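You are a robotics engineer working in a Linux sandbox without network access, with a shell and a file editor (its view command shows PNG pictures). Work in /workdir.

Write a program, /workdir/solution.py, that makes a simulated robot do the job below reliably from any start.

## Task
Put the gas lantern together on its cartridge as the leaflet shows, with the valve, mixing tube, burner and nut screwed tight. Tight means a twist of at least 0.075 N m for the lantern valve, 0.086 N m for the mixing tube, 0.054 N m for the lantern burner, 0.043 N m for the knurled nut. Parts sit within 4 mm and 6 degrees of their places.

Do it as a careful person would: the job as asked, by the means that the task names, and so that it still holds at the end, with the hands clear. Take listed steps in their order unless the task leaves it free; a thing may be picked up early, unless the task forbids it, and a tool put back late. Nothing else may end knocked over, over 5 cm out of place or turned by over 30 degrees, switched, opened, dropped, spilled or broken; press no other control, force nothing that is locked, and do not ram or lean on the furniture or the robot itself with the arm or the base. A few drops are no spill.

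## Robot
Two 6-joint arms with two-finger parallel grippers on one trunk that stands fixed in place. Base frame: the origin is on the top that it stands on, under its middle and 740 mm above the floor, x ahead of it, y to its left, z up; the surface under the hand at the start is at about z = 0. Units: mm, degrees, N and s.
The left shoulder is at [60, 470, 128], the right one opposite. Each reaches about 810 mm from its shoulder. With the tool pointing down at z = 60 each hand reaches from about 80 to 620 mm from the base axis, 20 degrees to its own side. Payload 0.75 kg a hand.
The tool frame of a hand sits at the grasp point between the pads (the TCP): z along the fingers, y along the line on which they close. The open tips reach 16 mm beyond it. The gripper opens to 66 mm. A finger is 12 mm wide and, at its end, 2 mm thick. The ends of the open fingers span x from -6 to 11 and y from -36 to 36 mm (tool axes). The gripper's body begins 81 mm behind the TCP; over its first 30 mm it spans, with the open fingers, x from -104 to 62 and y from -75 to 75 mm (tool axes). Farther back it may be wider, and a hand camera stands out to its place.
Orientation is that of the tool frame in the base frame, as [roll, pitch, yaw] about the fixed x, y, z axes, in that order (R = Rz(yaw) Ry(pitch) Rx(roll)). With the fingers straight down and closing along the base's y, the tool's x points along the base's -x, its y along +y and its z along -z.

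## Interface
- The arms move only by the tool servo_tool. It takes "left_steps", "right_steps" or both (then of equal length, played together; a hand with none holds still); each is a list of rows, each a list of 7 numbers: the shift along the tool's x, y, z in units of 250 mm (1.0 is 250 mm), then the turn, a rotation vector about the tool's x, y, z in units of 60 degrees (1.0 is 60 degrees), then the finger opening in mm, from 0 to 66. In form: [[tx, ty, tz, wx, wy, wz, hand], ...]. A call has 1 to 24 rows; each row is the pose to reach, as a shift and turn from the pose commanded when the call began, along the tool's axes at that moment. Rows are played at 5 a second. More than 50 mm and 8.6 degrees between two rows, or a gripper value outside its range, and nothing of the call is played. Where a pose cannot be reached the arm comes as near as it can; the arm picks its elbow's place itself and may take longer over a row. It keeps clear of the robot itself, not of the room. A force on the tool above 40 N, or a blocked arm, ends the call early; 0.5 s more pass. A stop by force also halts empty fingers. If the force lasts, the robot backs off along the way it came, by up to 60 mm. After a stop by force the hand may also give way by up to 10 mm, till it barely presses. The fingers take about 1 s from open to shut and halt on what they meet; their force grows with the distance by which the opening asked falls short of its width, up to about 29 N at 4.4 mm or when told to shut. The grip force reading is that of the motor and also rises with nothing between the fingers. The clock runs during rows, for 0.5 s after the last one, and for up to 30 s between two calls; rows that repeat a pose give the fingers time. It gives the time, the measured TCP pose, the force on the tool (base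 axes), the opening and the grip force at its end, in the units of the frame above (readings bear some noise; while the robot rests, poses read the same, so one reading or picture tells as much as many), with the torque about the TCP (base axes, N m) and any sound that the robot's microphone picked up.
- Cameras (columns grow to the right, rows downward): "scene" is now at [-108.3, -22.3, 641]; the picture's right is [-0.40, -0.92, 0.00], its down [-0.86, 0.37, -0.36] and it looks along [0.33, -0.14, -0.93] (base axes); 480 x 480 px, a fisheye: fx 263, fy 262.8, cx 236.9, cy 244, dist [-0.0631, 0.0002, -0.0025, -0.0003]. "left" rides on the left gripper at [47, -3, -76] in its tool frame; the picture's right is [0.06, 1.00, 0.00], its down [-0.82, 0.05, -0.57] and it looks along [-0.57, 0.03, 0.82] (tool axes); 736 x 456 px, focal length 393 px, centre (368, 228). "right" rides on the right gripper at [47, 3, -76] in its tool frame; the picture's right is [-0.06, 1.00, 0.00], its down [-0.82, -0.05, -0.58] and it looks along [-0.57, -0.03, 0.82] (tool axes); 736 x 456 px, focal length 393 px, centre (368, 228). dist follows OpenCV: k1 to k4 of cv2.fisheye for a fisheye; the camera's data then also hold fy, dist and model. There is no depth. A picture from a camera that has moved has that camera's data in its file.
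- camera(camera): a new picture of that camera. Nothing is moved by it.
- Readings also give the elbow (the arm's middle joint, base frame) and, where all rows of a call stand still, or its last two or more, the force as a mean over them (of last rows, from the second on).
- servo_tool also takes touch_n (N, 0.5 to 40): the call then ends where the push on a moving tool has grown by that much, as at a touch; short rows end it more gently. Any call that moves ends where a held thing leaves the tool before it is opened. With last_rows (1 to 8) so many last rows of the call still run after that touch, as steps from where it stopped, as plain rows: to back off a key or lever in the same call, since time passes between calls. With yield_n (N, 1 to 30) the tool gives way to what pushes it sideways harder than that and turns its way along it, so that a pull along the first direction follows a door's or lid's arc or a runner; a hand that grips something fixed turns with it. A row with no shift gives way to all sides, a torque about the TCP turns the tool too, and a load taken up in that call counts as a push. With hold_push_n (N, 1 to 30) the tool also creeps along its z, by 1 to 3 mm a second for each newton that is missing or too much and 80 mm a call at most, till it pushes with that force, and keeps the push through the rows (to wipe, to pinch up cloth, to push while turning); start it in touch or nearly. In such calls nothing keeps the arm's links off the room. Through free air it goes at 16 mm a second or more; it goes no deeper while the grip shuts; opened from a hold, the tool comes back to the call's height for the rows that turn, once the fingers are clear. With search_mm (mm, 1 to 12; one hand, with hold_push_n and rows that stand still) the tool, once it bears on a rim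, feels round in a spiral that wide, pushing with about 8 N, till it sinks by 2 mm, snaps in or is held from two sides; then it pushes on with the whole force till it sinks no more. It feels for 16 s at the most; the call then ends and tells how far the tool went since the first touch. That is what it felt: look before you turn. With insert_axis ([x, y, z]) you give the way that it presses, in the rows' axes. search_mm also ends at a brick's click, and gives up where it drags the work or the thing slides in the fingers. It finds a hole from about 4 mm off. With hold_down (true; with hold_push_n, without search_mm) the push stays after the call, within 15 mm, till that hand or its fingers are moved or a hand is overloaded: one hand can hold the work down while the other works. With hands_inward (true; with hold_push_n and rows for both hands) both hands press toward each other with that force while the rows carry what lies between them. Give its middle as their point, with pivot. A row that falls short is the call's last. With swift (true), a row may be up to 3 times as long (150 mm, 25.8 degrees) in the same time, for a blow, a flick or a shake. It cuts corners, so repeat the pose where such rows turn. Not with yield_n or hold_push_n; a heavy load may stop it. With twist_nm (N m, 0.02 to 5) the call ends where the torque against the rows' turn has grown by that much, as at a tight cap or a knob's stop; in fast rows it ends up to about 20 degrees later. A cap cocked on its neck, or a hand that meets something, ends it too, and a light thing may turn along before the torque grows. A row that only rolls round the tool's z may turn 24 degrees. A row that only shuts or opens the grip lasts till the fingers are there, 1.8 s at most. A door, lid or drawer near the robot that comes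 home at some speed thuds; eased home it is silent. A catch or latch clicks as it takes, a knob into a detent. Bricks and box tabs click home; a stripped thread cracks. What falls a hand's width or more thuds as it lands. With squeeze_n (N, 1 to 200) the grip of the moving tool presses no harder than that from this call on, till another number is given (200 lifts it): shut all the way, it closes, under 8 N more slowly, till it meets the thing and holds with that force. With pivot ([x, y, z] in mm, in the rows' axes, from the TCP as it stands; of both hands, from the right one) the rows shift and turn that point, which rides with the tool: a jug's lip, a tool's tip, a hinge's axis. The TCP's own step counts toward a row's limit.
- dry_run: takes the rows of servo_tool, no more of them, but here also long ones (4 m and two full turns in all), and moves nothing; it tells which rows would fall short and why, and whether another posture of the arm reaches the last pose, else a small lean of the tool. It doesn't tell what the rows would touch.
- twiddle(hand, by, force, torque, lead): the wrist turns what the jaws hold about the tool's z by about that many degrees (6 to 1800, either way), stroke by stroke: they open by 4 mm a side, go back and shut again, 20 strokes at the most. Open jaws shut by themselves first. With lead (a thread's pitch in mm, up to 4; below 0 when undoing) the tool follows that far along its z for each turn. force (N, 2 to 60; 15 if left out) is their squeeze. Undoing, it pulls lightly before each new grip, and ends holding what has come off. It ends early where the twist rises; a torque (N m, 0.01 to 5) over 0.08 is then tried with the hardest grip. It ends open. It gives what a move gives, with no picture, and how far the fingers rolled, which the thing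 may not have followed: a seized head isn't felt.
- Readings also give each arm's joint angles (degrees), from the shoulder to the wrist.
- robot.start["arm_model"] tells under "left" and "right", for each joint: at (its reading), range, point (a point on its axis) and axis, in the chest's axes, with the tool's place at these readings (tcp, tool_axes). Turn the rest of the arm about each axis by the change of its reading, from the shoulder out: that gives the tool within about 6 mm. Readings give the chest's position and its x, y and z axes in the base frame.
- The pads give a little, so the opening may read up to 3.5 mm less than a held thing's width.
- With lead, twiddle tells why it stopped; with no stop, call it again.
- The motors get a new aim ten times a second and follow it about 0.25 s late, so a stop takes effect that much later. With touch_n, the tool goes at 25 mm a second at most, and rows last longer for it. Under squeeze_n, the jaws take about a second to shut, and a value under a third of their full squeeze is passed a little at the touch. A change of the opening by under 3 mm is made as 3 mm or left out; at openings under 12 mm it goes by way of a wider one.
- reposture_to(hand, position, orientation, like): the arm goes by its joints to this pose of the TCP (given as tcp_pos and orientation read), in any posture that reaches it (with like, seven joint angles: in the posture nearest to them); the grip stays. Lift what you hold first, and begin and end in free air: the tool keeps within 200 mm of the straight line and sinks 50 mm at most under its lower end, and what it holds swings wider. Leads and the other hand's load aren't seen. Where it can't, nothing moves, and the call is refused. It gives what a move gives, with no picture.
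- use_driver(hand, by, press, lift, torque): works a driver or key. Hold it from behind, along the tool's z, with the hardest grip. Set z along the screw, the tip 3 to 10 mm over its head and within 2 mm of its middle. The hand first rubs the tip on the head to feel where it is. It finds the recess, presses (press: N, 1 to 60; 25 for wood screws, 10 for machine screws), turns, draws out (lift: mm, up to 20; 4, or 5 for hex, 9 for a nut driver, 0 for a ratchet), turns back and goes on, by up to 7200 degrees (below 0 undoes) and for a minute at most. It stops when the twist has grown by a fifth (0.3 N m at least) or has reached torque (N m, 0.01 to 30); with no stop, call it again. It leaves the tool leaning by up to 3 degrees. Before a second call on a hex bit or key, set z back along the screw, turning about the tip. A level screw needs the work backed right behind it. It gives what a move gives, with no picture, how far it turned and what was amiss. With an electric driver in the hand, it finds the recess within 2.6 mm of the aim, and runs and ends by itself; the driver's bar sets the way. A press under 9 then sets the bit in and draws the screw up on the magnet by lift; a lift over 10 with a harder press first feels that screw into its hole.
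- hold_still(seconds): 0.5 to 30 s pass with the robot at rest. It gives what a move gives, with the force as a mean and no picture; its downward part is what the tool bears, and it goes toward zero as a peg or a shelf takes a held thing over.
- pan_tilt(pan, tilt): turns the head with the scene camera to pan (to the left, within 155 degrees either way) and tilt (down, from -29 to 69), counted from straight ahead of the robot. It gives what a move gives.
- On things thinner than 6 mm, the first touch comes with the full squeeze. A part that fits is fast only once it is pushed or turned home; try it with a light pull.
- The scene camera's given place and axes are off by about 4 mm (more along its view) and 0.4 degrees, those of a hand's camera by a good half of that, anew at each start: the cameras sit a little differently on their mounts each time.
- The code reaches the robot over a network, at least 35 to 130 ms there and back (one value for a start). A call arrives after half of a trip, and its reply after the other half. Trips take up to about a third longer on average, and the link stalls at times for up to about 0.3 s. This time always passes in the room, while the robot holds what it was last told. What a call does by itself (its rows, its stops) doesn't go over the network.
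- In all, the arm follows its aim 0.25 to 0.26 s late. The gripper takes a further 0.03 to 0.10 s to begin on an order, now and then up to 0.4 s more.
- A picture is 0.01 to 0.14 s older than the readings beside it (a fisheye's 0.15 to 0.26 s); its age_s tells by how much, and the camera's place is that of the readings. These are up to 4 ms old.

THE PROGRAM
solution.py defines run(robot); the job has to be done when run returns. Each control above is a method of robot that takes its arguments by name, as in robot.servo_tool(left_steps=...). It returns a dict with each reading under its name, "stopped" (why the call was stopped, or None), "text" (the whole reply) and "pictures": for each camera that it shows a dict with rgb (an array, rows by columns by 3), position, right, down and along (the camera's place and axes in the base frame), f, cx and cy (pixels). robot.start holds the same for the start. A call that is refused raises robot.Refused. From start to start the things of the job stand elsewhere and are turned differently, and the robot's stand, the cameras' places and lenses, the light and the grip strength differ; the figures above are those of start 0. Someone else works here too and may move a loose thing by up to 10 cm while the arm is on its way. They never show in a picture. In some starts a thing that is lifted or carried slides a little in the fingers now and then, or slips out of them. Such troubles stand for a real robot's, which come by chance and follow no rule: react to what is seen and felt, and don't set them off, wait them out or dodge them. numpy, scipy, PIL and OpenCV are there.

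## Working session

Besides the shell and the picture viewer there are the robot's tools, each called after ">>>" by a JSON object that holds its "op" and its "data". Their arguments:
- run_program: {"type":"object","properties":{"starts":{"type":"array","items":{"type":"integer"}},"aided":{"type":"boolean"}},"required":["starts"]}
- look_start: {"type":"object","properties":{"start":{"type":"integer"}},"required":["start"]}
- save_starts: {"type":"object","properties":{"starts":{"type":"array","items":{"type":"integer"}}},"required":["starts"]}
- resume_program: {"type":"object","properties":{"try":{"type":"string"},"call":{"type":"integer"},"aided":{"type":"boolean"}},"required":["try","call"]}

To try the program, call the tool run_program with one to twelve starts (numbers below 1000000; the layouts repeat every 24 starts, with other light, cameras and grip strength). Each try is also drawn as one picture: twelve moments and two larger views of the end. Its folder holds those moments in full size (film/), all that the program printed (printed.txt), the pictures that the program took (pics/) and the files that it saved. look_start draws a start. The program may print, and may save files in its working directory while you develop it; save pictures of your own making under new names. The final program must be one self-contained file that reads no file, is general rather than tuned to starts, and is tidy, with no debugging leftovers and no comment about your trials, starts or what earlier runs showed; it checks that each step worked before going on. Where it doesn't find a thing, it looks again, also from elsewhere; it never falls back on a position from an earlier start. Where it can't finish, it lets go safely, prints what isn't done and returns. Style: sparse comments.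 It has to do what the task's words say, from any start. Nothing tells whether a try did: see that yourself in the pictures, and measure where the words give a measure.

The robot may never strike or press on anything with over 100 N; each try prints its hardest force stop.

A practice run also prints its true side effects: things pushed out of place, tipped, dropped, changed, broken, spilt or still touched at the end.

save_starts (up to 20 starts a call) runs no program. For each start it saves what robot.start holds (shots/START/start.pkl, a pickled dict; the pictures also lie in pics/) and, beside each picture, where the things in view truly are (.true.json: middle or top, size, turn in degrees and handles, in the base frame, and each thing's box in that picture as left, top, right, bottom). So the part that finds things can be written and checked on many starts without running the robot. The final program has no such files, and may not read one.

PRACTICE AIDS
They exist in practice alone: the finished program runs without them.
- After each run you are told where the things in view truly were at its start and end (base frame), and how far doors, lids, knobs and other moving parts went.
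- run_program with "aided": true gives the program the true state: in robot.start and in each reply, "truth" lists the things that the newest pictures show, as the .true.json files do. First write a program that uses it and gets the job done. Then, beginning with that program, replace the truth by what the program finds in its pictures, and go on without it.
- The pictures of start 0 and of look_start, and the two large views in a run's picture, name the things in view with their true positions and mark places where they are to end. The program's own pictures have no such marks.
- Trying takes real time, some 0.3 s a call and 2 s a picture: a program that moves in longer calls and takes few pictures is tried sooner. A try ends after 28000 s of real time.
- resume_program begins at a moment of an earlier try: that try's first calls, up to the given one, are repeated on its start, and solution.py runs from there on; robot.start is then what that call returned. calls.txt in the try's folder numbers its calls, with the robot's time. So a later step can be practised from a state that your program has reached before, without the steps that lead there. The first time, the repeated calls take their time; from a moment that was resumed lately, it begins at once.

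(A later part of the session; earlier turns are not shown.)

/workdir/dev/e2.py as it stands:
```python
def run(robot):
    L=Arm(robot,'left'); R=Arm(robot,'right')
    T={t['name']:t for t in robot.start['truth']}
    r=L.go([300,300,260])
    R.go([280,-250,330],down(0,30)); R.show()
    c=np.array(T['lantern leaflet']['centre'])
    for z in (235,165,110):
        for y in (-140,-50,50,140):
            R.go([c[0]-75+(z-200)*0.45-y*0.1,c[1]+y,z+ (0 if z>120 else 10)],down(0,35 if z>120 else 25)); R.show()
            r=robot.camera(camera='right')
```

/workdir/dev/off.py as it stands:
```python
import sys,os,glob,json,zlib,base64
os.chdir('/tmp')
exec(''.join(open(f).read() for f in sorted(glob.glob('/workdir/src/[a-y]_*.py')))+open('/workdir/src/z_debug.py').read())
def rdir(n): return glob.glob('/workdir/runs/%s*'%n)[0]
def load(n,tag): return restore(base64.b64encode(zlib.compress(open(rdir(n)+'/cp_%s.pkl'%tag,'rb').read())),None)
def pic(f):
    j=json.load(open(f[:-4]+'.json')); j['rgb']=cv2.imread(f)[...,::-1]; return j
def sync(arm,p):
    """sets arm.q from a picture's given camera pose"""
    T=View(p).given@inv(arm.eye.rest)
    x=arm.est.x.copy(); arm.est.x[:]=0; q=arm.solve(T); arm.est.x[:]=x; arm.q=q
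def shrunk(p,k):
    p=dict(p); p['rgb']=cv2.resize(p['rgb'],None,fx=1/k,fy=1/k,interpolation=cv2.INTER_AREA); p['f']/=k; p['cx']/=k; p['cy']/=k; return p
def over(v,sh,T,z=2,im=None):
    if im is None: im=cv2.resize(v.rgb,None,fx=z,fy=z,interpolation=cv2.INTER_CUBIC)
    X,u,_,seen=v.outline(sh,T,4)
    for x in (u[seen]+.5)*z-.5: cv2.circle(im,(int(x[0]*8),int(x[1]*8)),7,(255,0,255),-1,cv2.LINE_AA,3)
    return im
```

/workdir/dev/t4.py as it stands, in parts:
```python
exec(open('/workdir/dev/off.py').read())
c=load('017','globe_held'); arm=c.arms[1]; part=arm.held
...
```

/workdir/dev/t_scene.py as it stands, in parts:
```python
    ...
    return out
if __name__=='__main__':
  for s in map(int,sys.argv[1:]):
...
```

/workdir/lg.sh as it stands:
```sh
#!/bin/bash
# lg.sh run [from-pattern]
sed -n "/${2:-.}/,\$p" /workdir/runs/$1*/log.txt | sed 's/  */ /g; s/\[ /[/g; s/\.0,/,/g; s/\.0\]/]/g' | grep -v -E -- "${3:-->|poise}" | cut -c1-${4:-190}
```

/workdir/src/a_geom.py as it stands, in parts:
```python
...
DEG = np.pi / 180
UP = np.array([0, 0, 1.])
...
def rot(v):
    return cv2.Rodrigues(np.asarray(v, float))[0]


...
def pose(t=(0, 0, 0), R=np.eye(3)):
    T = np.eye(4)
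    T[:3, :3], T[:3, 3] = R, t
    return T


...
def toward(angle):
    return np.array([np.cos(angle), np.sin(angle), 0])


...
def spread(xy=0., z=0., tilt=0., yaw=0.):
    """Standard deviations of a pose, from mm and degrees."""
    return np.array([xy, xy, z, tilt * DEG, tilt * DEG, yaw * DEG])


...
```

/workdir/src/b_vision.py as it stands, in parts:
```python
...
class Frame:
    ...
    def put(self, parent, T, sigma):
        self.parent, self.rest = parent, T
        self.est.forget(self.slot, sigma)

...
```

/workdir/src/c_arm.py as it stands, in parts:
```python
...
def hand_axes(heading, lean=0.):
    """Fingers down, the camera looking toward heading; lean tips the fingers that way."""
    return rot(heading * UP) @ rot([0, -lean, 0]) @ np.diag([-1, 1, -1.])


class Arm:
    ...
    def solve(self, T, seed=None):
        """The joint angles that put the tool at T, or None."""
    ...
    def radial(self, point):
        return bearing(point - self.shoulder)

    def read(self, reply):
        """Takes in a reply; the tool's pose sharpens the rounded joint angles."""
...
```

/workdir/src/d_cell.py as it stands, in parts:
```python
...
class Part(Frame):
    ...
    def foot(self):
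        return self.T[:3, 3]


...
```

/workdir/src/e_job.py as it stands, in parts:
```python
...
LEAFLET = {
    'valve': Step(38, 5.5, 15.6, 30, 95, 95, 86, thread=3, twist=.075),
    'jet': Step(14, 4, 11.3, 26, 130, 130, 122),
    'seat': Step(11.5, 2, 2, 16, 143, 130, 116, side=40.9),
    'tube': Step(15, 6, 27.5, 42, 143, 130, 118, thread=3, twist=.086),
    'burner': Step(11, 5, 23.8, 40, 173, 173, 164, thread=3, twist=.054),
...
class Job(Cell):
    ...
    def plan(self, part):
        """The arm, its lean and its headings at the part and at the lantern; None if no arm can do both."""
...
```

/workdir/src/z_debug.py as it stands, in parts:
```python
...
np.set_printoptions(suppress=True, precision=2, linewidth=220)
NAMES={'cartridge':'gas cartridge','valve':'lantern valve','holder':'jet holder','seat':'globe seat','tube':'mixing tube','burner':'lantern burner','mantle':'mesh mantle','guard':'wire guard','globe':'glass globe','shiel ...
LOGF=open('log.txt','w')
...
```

View /tmp/m.jpg

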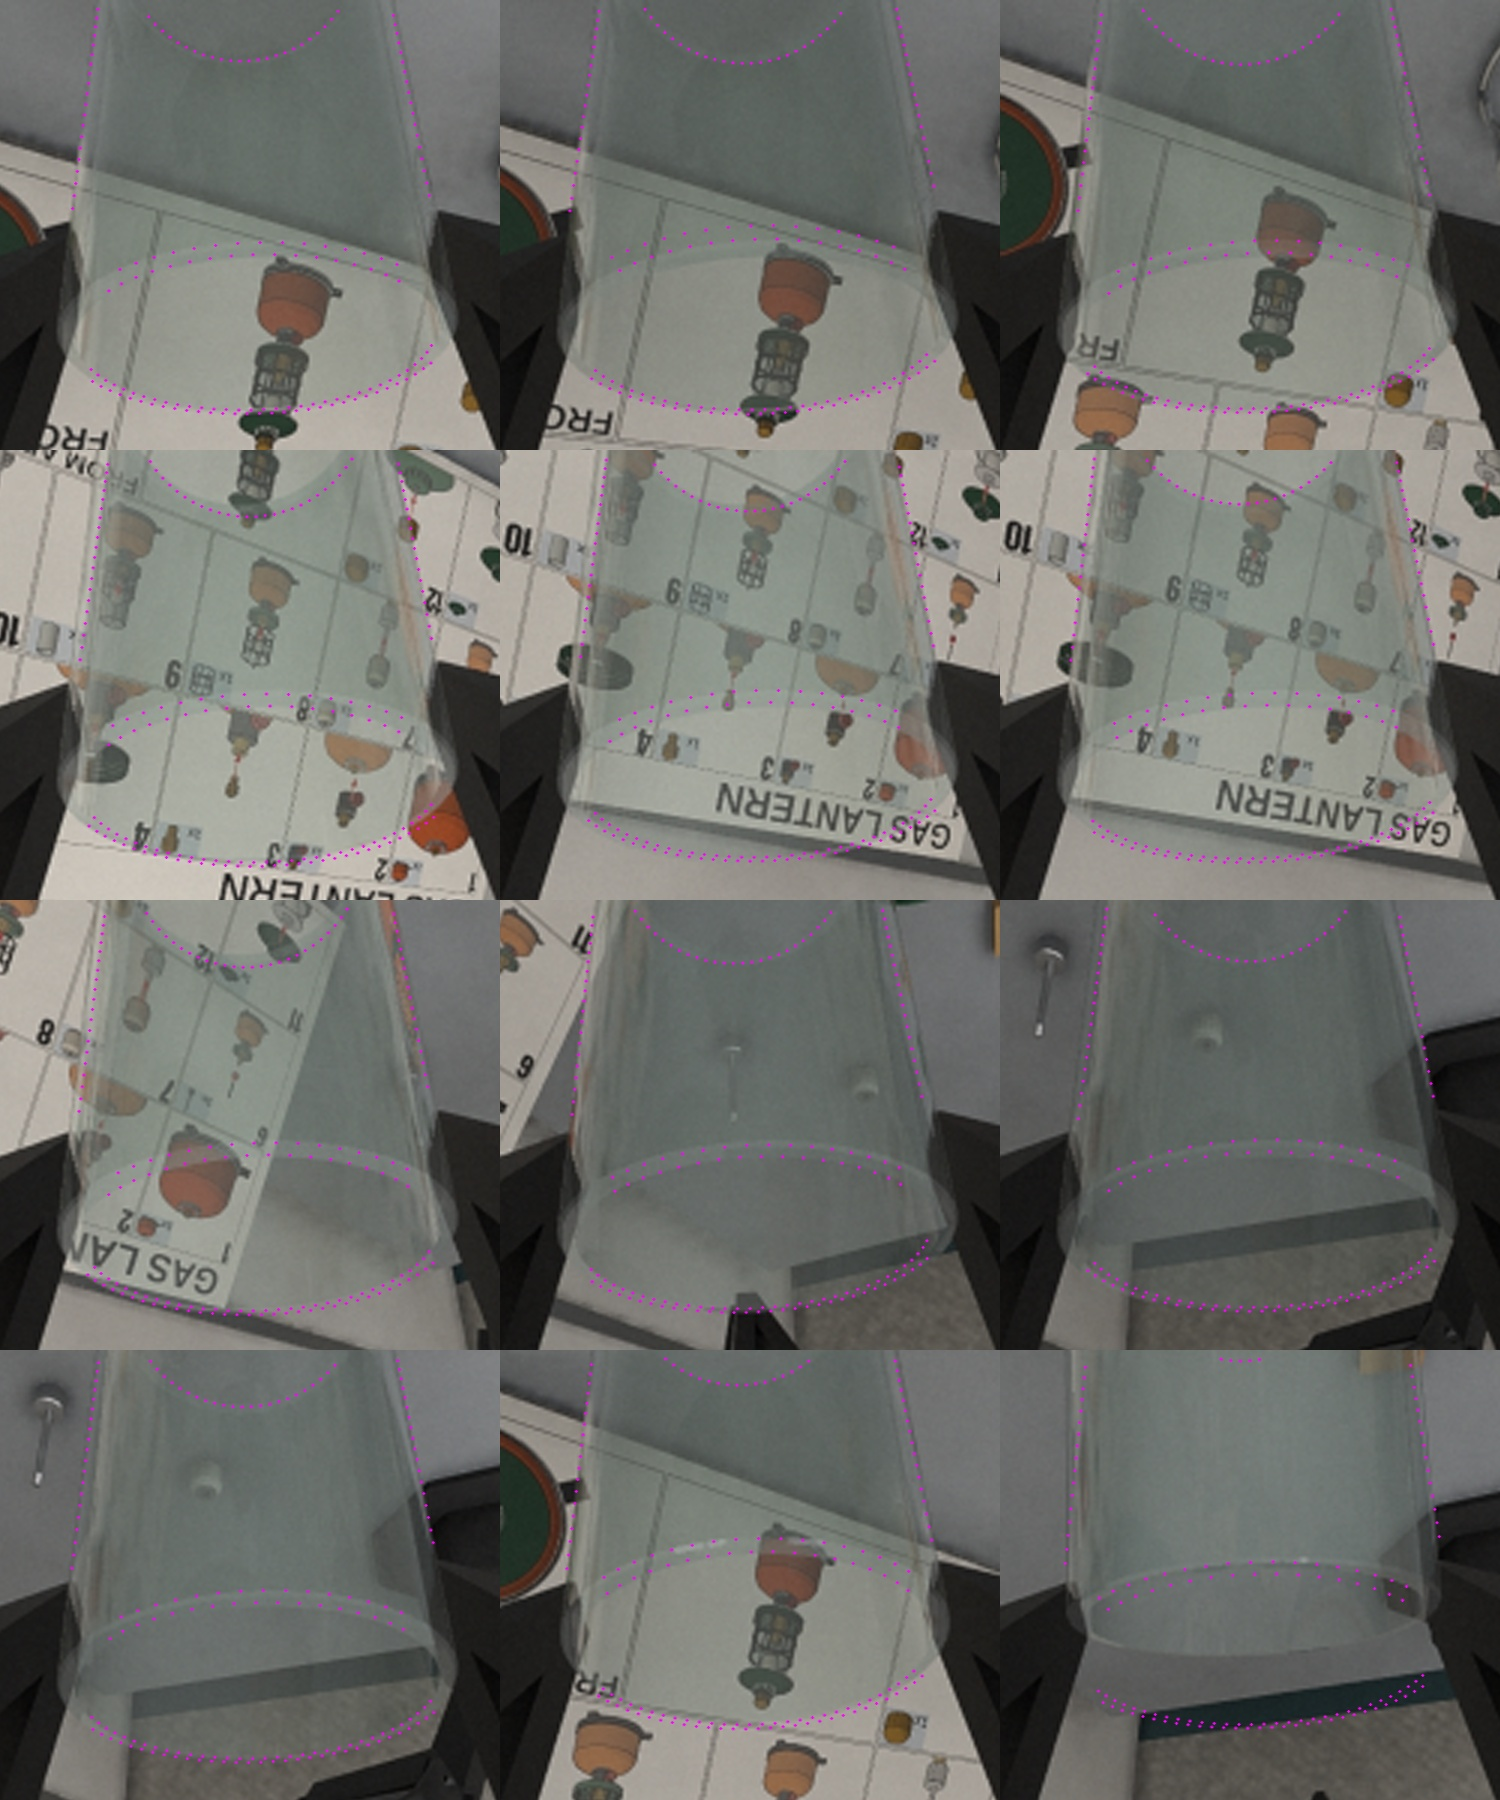

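```bash
cd /workdir && ls shots shots/0 shots/0/* | head -60; cat > dev/t5.py <<'E'
exec(open('/workdir/dev/off.py').read())
import pickle
class Fake:
    def __init__(s,n): s.start=pickle.load(open('/workdir/shots/%d/start.pkl'%n,'rb'))
def truth(n):
    out={}
    for f in glob.glob('/workdir/shots/%d/**/*.true.json'%n,recursive=True):
        j=json.load(open(f))
        for t in (j if isinstance(j,list) else j.get('things',j)): out[t['name']]=t
    return out
def setup(n):
    c=Job(Fake(n)); tr=truth(n)
    for name,p in c.parts.items():
        t=tr.get(NAMES[name])
        if t: p.put(None,pose(np.array(t['centre'])*[1,1,0],rot(t['yaw']*DEG*UP)),spread()); p.found=True
    cart=c.cartridge; t=tr['gas cartridge']; cart.put(None,pose(cart.foot+8*toward((t['yaw']-90)*DEG)),spread())
    t=tr['lantern leaflet']; a=t['yaw']*DEG
    c.leaflet=pose(np.array(t['centre'])*[1,1,0]-96*toward(a+np.pi/2),rot(a*UP))
    c.parts['jet'].put(c.parts['holder'],pose(4*UP),spread())
    return c
if __name__=='__main__':
  for n in range(24):
    c=setup(n); out=[]
    for name,step in LEAFLET.items():
        p=c.parts[name]
        if not p.found and name!='jet': out.append(name+'?'); continue
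        pl=c.plan(p)
        out.append('%s:%s'%(name[:2],'%s%d'%(pl[0].side[0],pl[1]/DEG+.1) if pl else 'NONE%s'%p.foot[:2].round()))
        p.put(c.cartridge,pose(step.home*UP),spread()); p.found=True
    print(n,c.cartridge.foot[:2].round(),*out,flush=True)
E
time python3 dev/t5.py
```

```text
shots/0/start.pkl

shots:
0
1
10
11
12
13
14
15
16
17
18
19
2
20
21
22
23
3
4
5
6
7
8
9

shots/0:
pics
start.pkl

shots/0/pics:
000_left.json
000_left.png
000_left.true.json
000_right.json
000_right.png
000_right.true.json
000_scene.json
000_scene.png
000_scene.true.json
0 [170.  -0.] va:l0 je:l0 se:l0 tu:l0 bu:l0 ma:l15 gu:l45 gl:r30 sh:r15 ho:r15 nu:NONE[  13. -180.]
1 [170.  -0.] va:l0 je:l0 se:l0 tu:l0 bu:l0 ma:l15 gu:r45 gl:r30 sh:r15 ho:r15 nu:NONE[   0. -161.]
2 [170.  50.] va:l0 je:l0 se:l0 tu:l0 bu:l0 ma:l0 gu:l45 gl:r30 sh:l0 ho:r15 nu:NONE[  22. -134.]
3 [170.  -0.] va:r0 je:l0 se:l0 tu:l0 bu:l0 ma:l15 gu:l45 gl:r30 sh:r30 ho:r15 nu:NONE[ 22. -94.]
4 [170.  -0.] va:NONE[-10.  95.] je:l0 se:l0 tu:l0 bu:l0 ma:l15 gu:l45 gl:r30 sh:r15 ho:r15 nu:NONE[  60. -120.]
5 [170.  -0.] va:l0 je:l0 se:l0 tu:l0 bu:l0 ma:l15 gu:l45 gl:r30 sh:r15 ho:r15 nu:NONE[  48. -114.]
6 [170.  -0.] va:l0 je:l0 se:l0 tu:l0 bu:l0 ma:l15 gu:l45 gl:r30 sh:r15 ho:r15 nu:NONE[  17. -101.]
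7 [170.  50.] va:NONE[-10. 100.] je:l0 se:l0 tu:l0 bu:l0 ma:l0 gu:l45 gl:r30 sh:l0 ho:r15 nu:NONE[  30. -130.]
8 [170.  50.] va:l0 je:l0 se:l0 tu:l0 bu:l0 ma:l0 gu:l45 gl:r30 sh:l15 ho:r15 nu:NONE[  26. -160.]
9 [170.  -0.] va:NONE[17. 85.] je:l0 se:l0 tu:l0 bu:l0 ma:l15 gu:l45 gl:r30 sh:r30 ho:r15 nu:NONE[  24. -129.]Traceback (most recent call last):
  File "/workdir/dev/t5.py", line 23, in <module>
    c=setup(n); out=[]
  File "/workdir/dev/t5.py", line 17, in setup
    t=tr['lantern leaflet']; a=t['yaw']*DEG
      ~~^^^^^^^^^^^^^^^^^^^
KeyError: 'lantern leaflet'

real	0m46.126s
user	0m45.829s
sys	0m0.111s
```

```bash
cd /workdir && cat > dev/t6.py <<'E'
exec(open('/workdir/dev/t5.py').read().split("if __name__")[0])
c=setup(0); arm=c.arms[1]
m=c.robot.start['arm_model']['right']; print(m['range']); print(arm.points)
arm.low[2]=2*DEG
for z in (260,270,280,290,295,300,305,310):
    q=arm.solve(pose([170,0,z],hand_axes(arm.radial(np.array([170,0,0.])))))
    print(z,None if q is None else q/DEG)
print(truth(10).keys())
E
python3 dev/t6.py; grep -rn "mast" dev/*.py | head
```

```text
[[-175.0, 175.0], [-104.0, 70.0], [0.0, 0.0], [2.0, 178.0], [-175.0, 175.0], [-105.0, 126.0], [-175.0, 175.0]]
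[[  60.  -469.9   80.1]
 [  60.  -469.9  128.1]
 [ 132.9 -380.8  411.5]
 [ 258.8 -226.7  431.6]
 [ 321.7 -149.7  441.6]
 [ 320.9 -150.8  336.9]]
260 [ 76.82  29.58  40.92  -0.   109.55  -0.06]
270 [ 76.82  31.04  36.36  -0.   112.65  -0.06]
280 [ 76.82  33.08  30.65  -0.   116.32  -0.06]
290 [ 76.82  36.53  22.13  -0.   121.39  -0.06]
295 None
300 None
305 None
310 None
dict_keys(['globe seat', 'mesh mantle', 'wire guard', 'glass globe', 'heat shield', 'lantern hood', 'lantern valve', 'mixing tube', 'lantern burner', 'knurled nut', 'gas cartridge', 'jet holder'])
```

```bash
cd /workdir && python3 - <<'E'
import cv2,glob,numpy as np
fs=sorted(glob.glob('/workdir/runs/017_start21/film/*'))
a=cv2.imread(fs[9]); b=cv2.imread(fs[10]); print(a.shape)
cv2.imwrite('/tmp/m.jpg',np.hstack([a,b]))
E
```

```text
(400, 640, 3)
```

View /tmp/m.jpg

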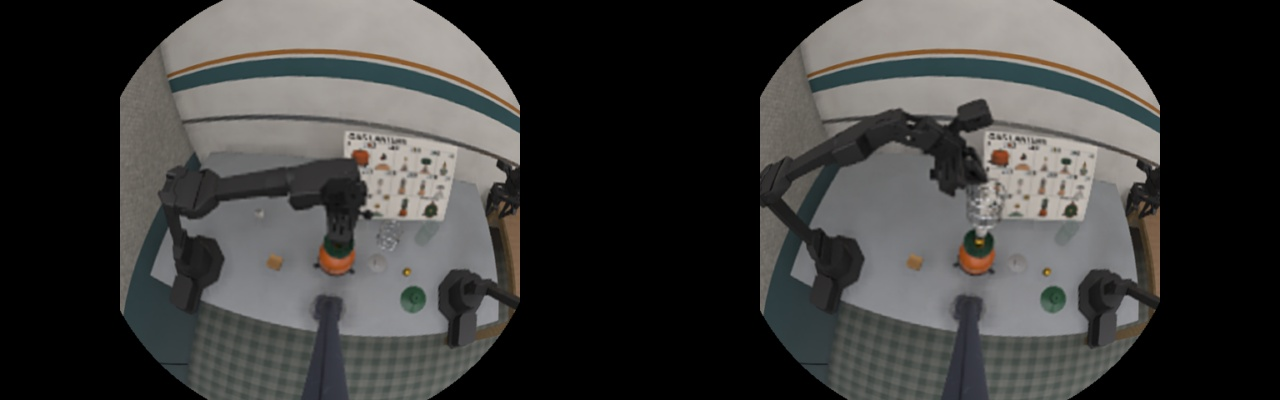

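```bash
cd /workdir && ./lg.sh 017 . "fit|poise|->|now at|sunk|CHECK" 170 | head -90
```

```text
[36] plan valve 42.39775138453254 ('left', array([0. , -89.18, -76.6 ]))
[46] width 14.9
[48] held [1.63 0.15 48.2 ] [-0.79 -0.23 -57.29] width 14.9
[53] entry foot [-0.05 0.64 89.37] lag [0.03 -0.15 -0.37 0. -0.13 0.02] q6 2.7 F [-0.9, 6.3, -2.5] M [-0.14, 0, 0.03] w 14.9
[54] rests foot [-0.03 0.49 89.4 ] lag [0.03 0.17 -0.32 -0. -0.15 0.02] q6 2.7 F [-1.7, 6.8, 1.4] M [-0.11, 0.03, -0.02] w 14.9
[57] stroke foot [-0.44 -1.15 88.92] lag [-0.06 0.42 -0.27 -0.06 -0.54 -0.28] q6 -161.6 F [-1.4, 1.5, 14.4] M [0.3, 0.05, 0.03] w 14.9
[65] width 14.9
[69] stroke foot [0.13 0.25 88.1 ] lag [0.05 0.3 -0.31 -0.02 -0.04 -0.61] q6 -161.4 F [-1.6, 6.7, 1.8] M [-0.23, 0.13, 0.03] w 14.9
[78] width 14.9
[82] stroke foot [0.17 -0.08 87.63] lag [0.07 0.21 -0.12 -0.2 -0.33 -0.28] q6 -161.7 F [-2.1, 6.1, 6.6] M [-0.06, 0.06, 0.05] w 14.9
[92] width 14.9
[95] REPLY servo_tool stopped in row 16 (left hand): the torque grew by the amount asked; the commanded pose is now the measured one []
[95] stop foot [1.16 0.31 86.29] lag [0. 0. 0. 0. 0. 0.] q6 -88.5 F [0.8, -3.6, 1.8] M [-0.02, 0.04, -0.15] w 14.9
[98] twist 0.06 foot [1.11 0.47 86.24] lag [0.02 1.16 0.07 -0.05 -0.11 -1.23] q6 -88.5 F [-1.8, 5.4, 1.6] M [-0.31, -0.06, 0.07] w 14.7
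[100] twist 0.21 foot [1.15 0.52 86.22] lag [0.04 1.12 0.12 -0.07 -0.17 -1.52] q6 -89.4 F [-1.7, 6.1, 1.8] M [-0.21, -0.06, 0.2] w 14.9
[104] MOUNTED valve [0.13 0.11 86.15] [-0.04 0.14 57.3 ] ([162, -5, 108], [86, 130], 'yaw', -60, 'tilt', 0, '@', 104) ([179, -1, 48], [0, 95], 'yaw', -90, 'tilt', 0, '@',
[104] plan jet 43.554720028977115 ('left', array([0. , 290.93, -76.73]))
[116] width 11.1
[118] held [-1.19 0.01 26.78] [1.14 0.08 -57.28] width 11.1
[125] entry foot [-0.16 0.07 128.28] lag [0. 0.34 -0.47 -0. -0.01 0.01] q6 3.0 F [-0.6, 2.2, 3] M [0.06, 0.02, 0.02] w 11.1
[129] entry foot [0.03 -0.91 123.31] lag [0. -0.21 -0.41 -0.01 0.21 0.05] q6 2.6 F [-0.4, 1.8, 0] M [0, -0.02, 0] w 11.1
[130] rests foot [0.06 -0.67 120.7 ] lag [0.01 0.04 -0.5 -0.01 0.25 0.05] q6 2.6 F [0.6, -2.8, 3.8] M [0.13, 0.05, -0.01] w 11.1
[134] MOUNTED jet [-0.16 -0.13 121.14] [-0.11 -0.07 57.3 ] ([170, -1, 131], [120, 141], 'yaw', -107, 'tilt', 0, '@', 134) ([179, -1, 48], [0, 95], 'yaw', -90, 'tilt', 0, 
[134] plan seat 43.947892355037325 ('left', array([0. , -83.64, -76.72]))
[146] width 1.1
[148] held [5.43 -40.19 25.99] [-0.28 -0.79 -57.29] width 1.1
[155] entry foot [0.32 -0.55 138.06] lag [0.02 -0.04 -0.42 0.08 0.08 0.03] q6 -2.4 F [-0.5, 3, 0.6] M [0.15, 0.03, 0.02] w 1.1
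[161] entry foot [-0. -0.35 125.12] lag [-0.02 -0.03 -0.48 -0.04 0.12 -0.01] q6 -2.4 F [-1.5, 3.7, 0.8] M [0.01, 0, -0.03] w 1.1
[162] rests foot [0.28 0.48 115.87] lag [0.04 0. -0.33 -0.03 -0.19 0.02] q6 -2.4 F [-2.6, 7.8, 0.3] M [-0.11, 0.01, 0.01] w 1.1
[166] MOUNTED seat [-0.29 0.43 116.74] [-0.04 0. 57.3 ] ([170, 0, 124], [116, 131], 'yaw', -65, 'tilt', 0, '@', 166) ([179, -1, 48], [0, 95], 'yaw', -90, 'tilt', 0, '@', 
[166] plan tube 39.48061314191338 ('left', array([0. , 14.1 , -76.72]))
[178] width 26.9
[180] held [0.49 0. 24.78] [-0.26 -0.14 -57.3 ] width 26.9
[184] entry foot [0.39 -0.48 136.11] lag [0.02 -0.31 -0.34 0. -0.04 0.03] q6 2.7 F [0.4, 4.7, -1.7] M [-0.04, -0.03, -0.03] w 26.9
[189] entry foot [0.33 -0.42 124.57] lag [0.01 -0.12 -0.41 0. 0.09 0.04] q6 2.6 F [-0.2, 4, 0.8] M [-0.07, -0.04, 0.03] w 26.9
[190] rests foot [0.01 0.22 122.44] lag [-0.01 0.31 -0.4 -0.01 -0.1 0.04] q6 2.6 F [-2.2, 12.2, 3.7] M [-0.14, 0.03, -0.01] w 26.7
[193] stroke foot [0.24 -0.61 121.94] lag [-0.05 0.38 -0.3 0.01 -0.21 -0.14] q6 -161.8 F [-1.5, 6.8, 5.7] M [0, -0.14, 0.05] w 26.7
[201] width 26.5
[205] stroke foot [0.25 -0.13 121.16] lag [0.05 0.29 -0.22 -0.1 -0.16 -0.14] q6 -161.9 F [-1.3, 4.7, 6.2] M [0.12, 0.01, 0.04] w 26.5
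[214] width 26.2
[218] stroke foot [1.64 -0.79 120.14] lag [0.15 0.17 -0.06 0.13 -0.07 0.08] q6 -162.0 F [0.8, -0.5, 10.1] M [0.14, 0.01, 0.03] w 26.2
[227] width 26.2
[230] REPLY servo_tool stopped in row 20 (left hand): the torque grew by the amount asked; the commanded pose is now the measured one []
[230] stop foot [0.86 -0.02 119.3 ] lag [0. 0. 0. 0. 0. 0.] q6 -106.6 F [0.7, -1.7, 1.8] M [-0.06, 0.01, -0.17] w 26.2
[233] twist 0.07 foot [0.93 -0.05 119.15] lag [0.02 1.18 0.02 -0.02 -0.01 -1.29] q6 -106.5 F [-2.1, 6.5, 3.2] M [-0.18, -0.05, 0.09] w 26.2
[235] twist 0.16 foot [0.87 -0.06 119.15] lag [0.04 1.18 0.02 -0.08 -0.01 -1.38] q6 -107.6 F [-1.9, 6.7, 4.3] M [-0.31, -0.09, 0.14] w 26.2
[237] twist 0.18 foot [0.87 -0.07 119.22] lag [0.05 1.14 0.09 -0.11 -0.09 -1.21] q6 -109.0 F [-1.2, 5.9, 2.8] M [-0.34, -0.1, 0.19] w 26.2
[241] MOUNTED tube [0.08 -0.05 120.07] [-0.04 0.16 57.3 ] ([171, -2, 147], [119, 174], 'yaw', 158, 'tilt', 0, '@', 241) ([180, -2, 48], [0, 95], 'yaw', -93, 'tilt', 0, '@
[241] plan burner 43.950070478305534 ('left', array([0. , -41.49, -76.6 ]))
[254] width 23.1
[256] held [-0.35 -0.06 21.23] [0.26 -0.02 -57.3 ] width 23.1
[262] entry foot [0.09 -0.33 168.53] lag [-0.02 0.22 -0.73 -0.06 0.32 0.02] q6 2.9 F [-1.3, 4, 4.4] M [-0.15, -0.07, -0.01] w 23.1
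[263] rests foot [-0.02 -0.1 168.46] lag [-0.02 0.25 -0.62 -0.07 0.14 0.02] q6 2.9 F [-1.2, 5.7, 2.6] M [0.04, 0.03, -0.01] w 23.1
[266] stroke foot [0.08 -0.04 167.68] lag [-0.05 0.22 -0.31 0.01 0.05 -0.37] q6 -161.6 F [0.6, -2, 13.3] M [0.3, -0.06, 0.03] w 23.1
[276] width 23.1
[280] stroke foot [-0. -0.2 167.91] lag [-0.05 0.33 -0.2 0.01 -0.29 -0.1 ] q6 -161.9 F [-0.5, -0.1, 12.6] M [0.21, -0.1, 0] w 23.1
[291] width 22.7
[295] stroke foot [0.16 -0.11 167.06] lag [0.07 0.3 -0.24 -0.02 -0.18 -0.18] q6 -161.8 F [-1.7, 8.6, 1] M [-0.06, -0.01, 0.01] w 22.5
[304] width 23.1
[307] REPLY servo_tool stopped in row 17 (left hand): the torque grew by the amount asked; the commanded pose is now the measured one []
[307] stop foot [1.72 0.77 166.15] lag [0. 0. 0. 0. 0. 0.] q6 -91.6 F [-0.1, -2.7, 1.9] M [-0.02, -0.04, -0.09] w 23.1
[310] twist 0.10 foot [1.73 0.69 166.1 ] lag [0. 1.17 0.04 -0. -0.03 -0.9 ] q6 -91.9 F [-1.5, 9.3, 1.1] M [-0.33, -0.07, 0.1] w 23.1
[312] twist 0.14 foot [1.78 0.82 166.08] lag [0.01 1.15 0.08 -0.01 -0.1 -1.19] q6 -92.8 F [0.3, -0.9, 10.1] M [0.14, -0.01, 0.14] w 23.1
[316] MOUNTED burner [0.16 0.05 165.22] [0.08 0.13 57.3 ] ([172, -1, 212], [165, 259], 'yaw', -147, 'tilt', 0, '@', 316) ([181, -2, 48], [0, 95], 'yaw', -94, 'tilt', 0, '
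[316] plan mantle 41.879989734295265 ('left', array([15. , -37.38, -76.52]))
[329] width 27.3
[331] held [4.99 -0.13 26.83] [-14.88 0.33 -55.33] width 27.3
[338] entry foot [0.57 -0.16 253.79] lag [0.02 0.07 -0.25 -0.03 -0.17 0.01] q6 2.9 F [-1.2, 4.4, -1.7] M [0.12, 0.03, -0.03] w 27.3
[339] slid foot [0.78 -0.64 192.2 ] lag [0.01 -2.27 -0.08 0.13 -0.29 0.1 ] q6 3.0 F [1.5, -8.2, 2.7] M [0.14, 0.04, -0.03] w 27.3
[340] rests foot [0.97 -2.23 182.09] lag [0.02 0.33 -0.32 0.07 0.07 0.01] q6 3.1 F [-0.2, 0.8, 5] M [0.12, 0.07, 0] w 27.1
[344] MOUNTED mantle [0.03 -0.06 183.86] [0.07 0.03 57.3 ] ([172, -2, 199], [184, 214], 'yaw', -92, 'tilt', 0, '@', 344) ([181, -2, 48], [0, 95], 'yaw', -94, 'tilt', 0, '
[344] plan guard 30.32753381886647 ('left', array([45. , -87.18, -76.49]))
[355] width 3.4
[357] held [51.13 -38.51 53.04] [-41.35 1.02 -39.65] width 3.4
[364] entry foot [1.2 -0.39 253.73] lag [0.01 0.38 -0.4 0.09 -0.17 -0.04] q6 -3.9 F [-1, 2.2, -1] M [0, -0.03, -0.02] w 3.1
[371] entry foot [-1.27 0.37 126.24] lag [-0. 0.15 -0.38 0.1 0.13 -0.21] q6 -7.3 F [-1.5, 3.7, -0.6] M [-0.02, -0.08, -0.01] w 3.1
[372] rests foot [-1.46 0.08 119.03] lag [0.01 0.46 -0.32 -0.12 0.13 0.06] q6 -7.6 F [-2.4, 4.8, 0.6] M [0.15, 0.1, -0.02] w 3.1
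[376] MOUNTED guard [-0.1 -0.04 118.25] [-0.46 0.55 57.29] ([172, -1, 155], [119, 191], 'yaw', -82, 'tilt', 0, '@', 376) ([181, -2, 48], [0, 95], 'yaw', -94, 'tilt', 0, '
[376] plan globe 39.62523225354951 ('right', array([30. , 36.47, 76.39]))
[389] width 58.8
[391] held [42.46 0.8 89.25] [-26.57 -0.58 -50.76] width 58.6
[396] entry foot [0.94 0.45 254.39] lag [0.01 0.27 -0.36 0.08 -0.04 -0.02] q6 -3.8 F [-1.3, -1.1, 1] M [-0.28, 0.05, 0.01] w 58.6
[403] entry foot [0.78 0.07 125.43] lag [0.04 0.84 -0.39 0.02 -0.08 0.1 ] q6 -3.5 F [-2.2, -8.1, 11.3] M [-0.05, 0.02, 0.01] w 58.6
[410] entry foot [0.01 0.72 125.67] lag [-0.05 0.78 -0.38 0.21 0.07 -0.11] q6 -3.2 F [-0.4, -9.2, 6.7] M [-0.28, 0.07, 0.01] w 58.6
[415] entry foot [0.27 -0.12 125.41] lag [0.01 0.73 -0.29 0.12 -0.13 -0.01] q6 -3.4 F [-2, -9.8, 5.4] M [-0.11, 0.07, 0] w 58.6
[421] entry foot [1.07 1.57 130.25] lag [-0.02 1.03 0.06 0.15 -0.08 -0.11] q6 -3.5 F [-1.6, -11, 9.8] M [0.07, -0.03, 0.01] w 58.6
[426] entry foot [0.24 0.83 124.62] lag [-0.09 0.7 -0.43 0.22 0.22 -0.4 ] q6 -2.7 F [-1.5, -9.3, 7.9] M [-0.08, 0.1, 0.01] w 58.6
```

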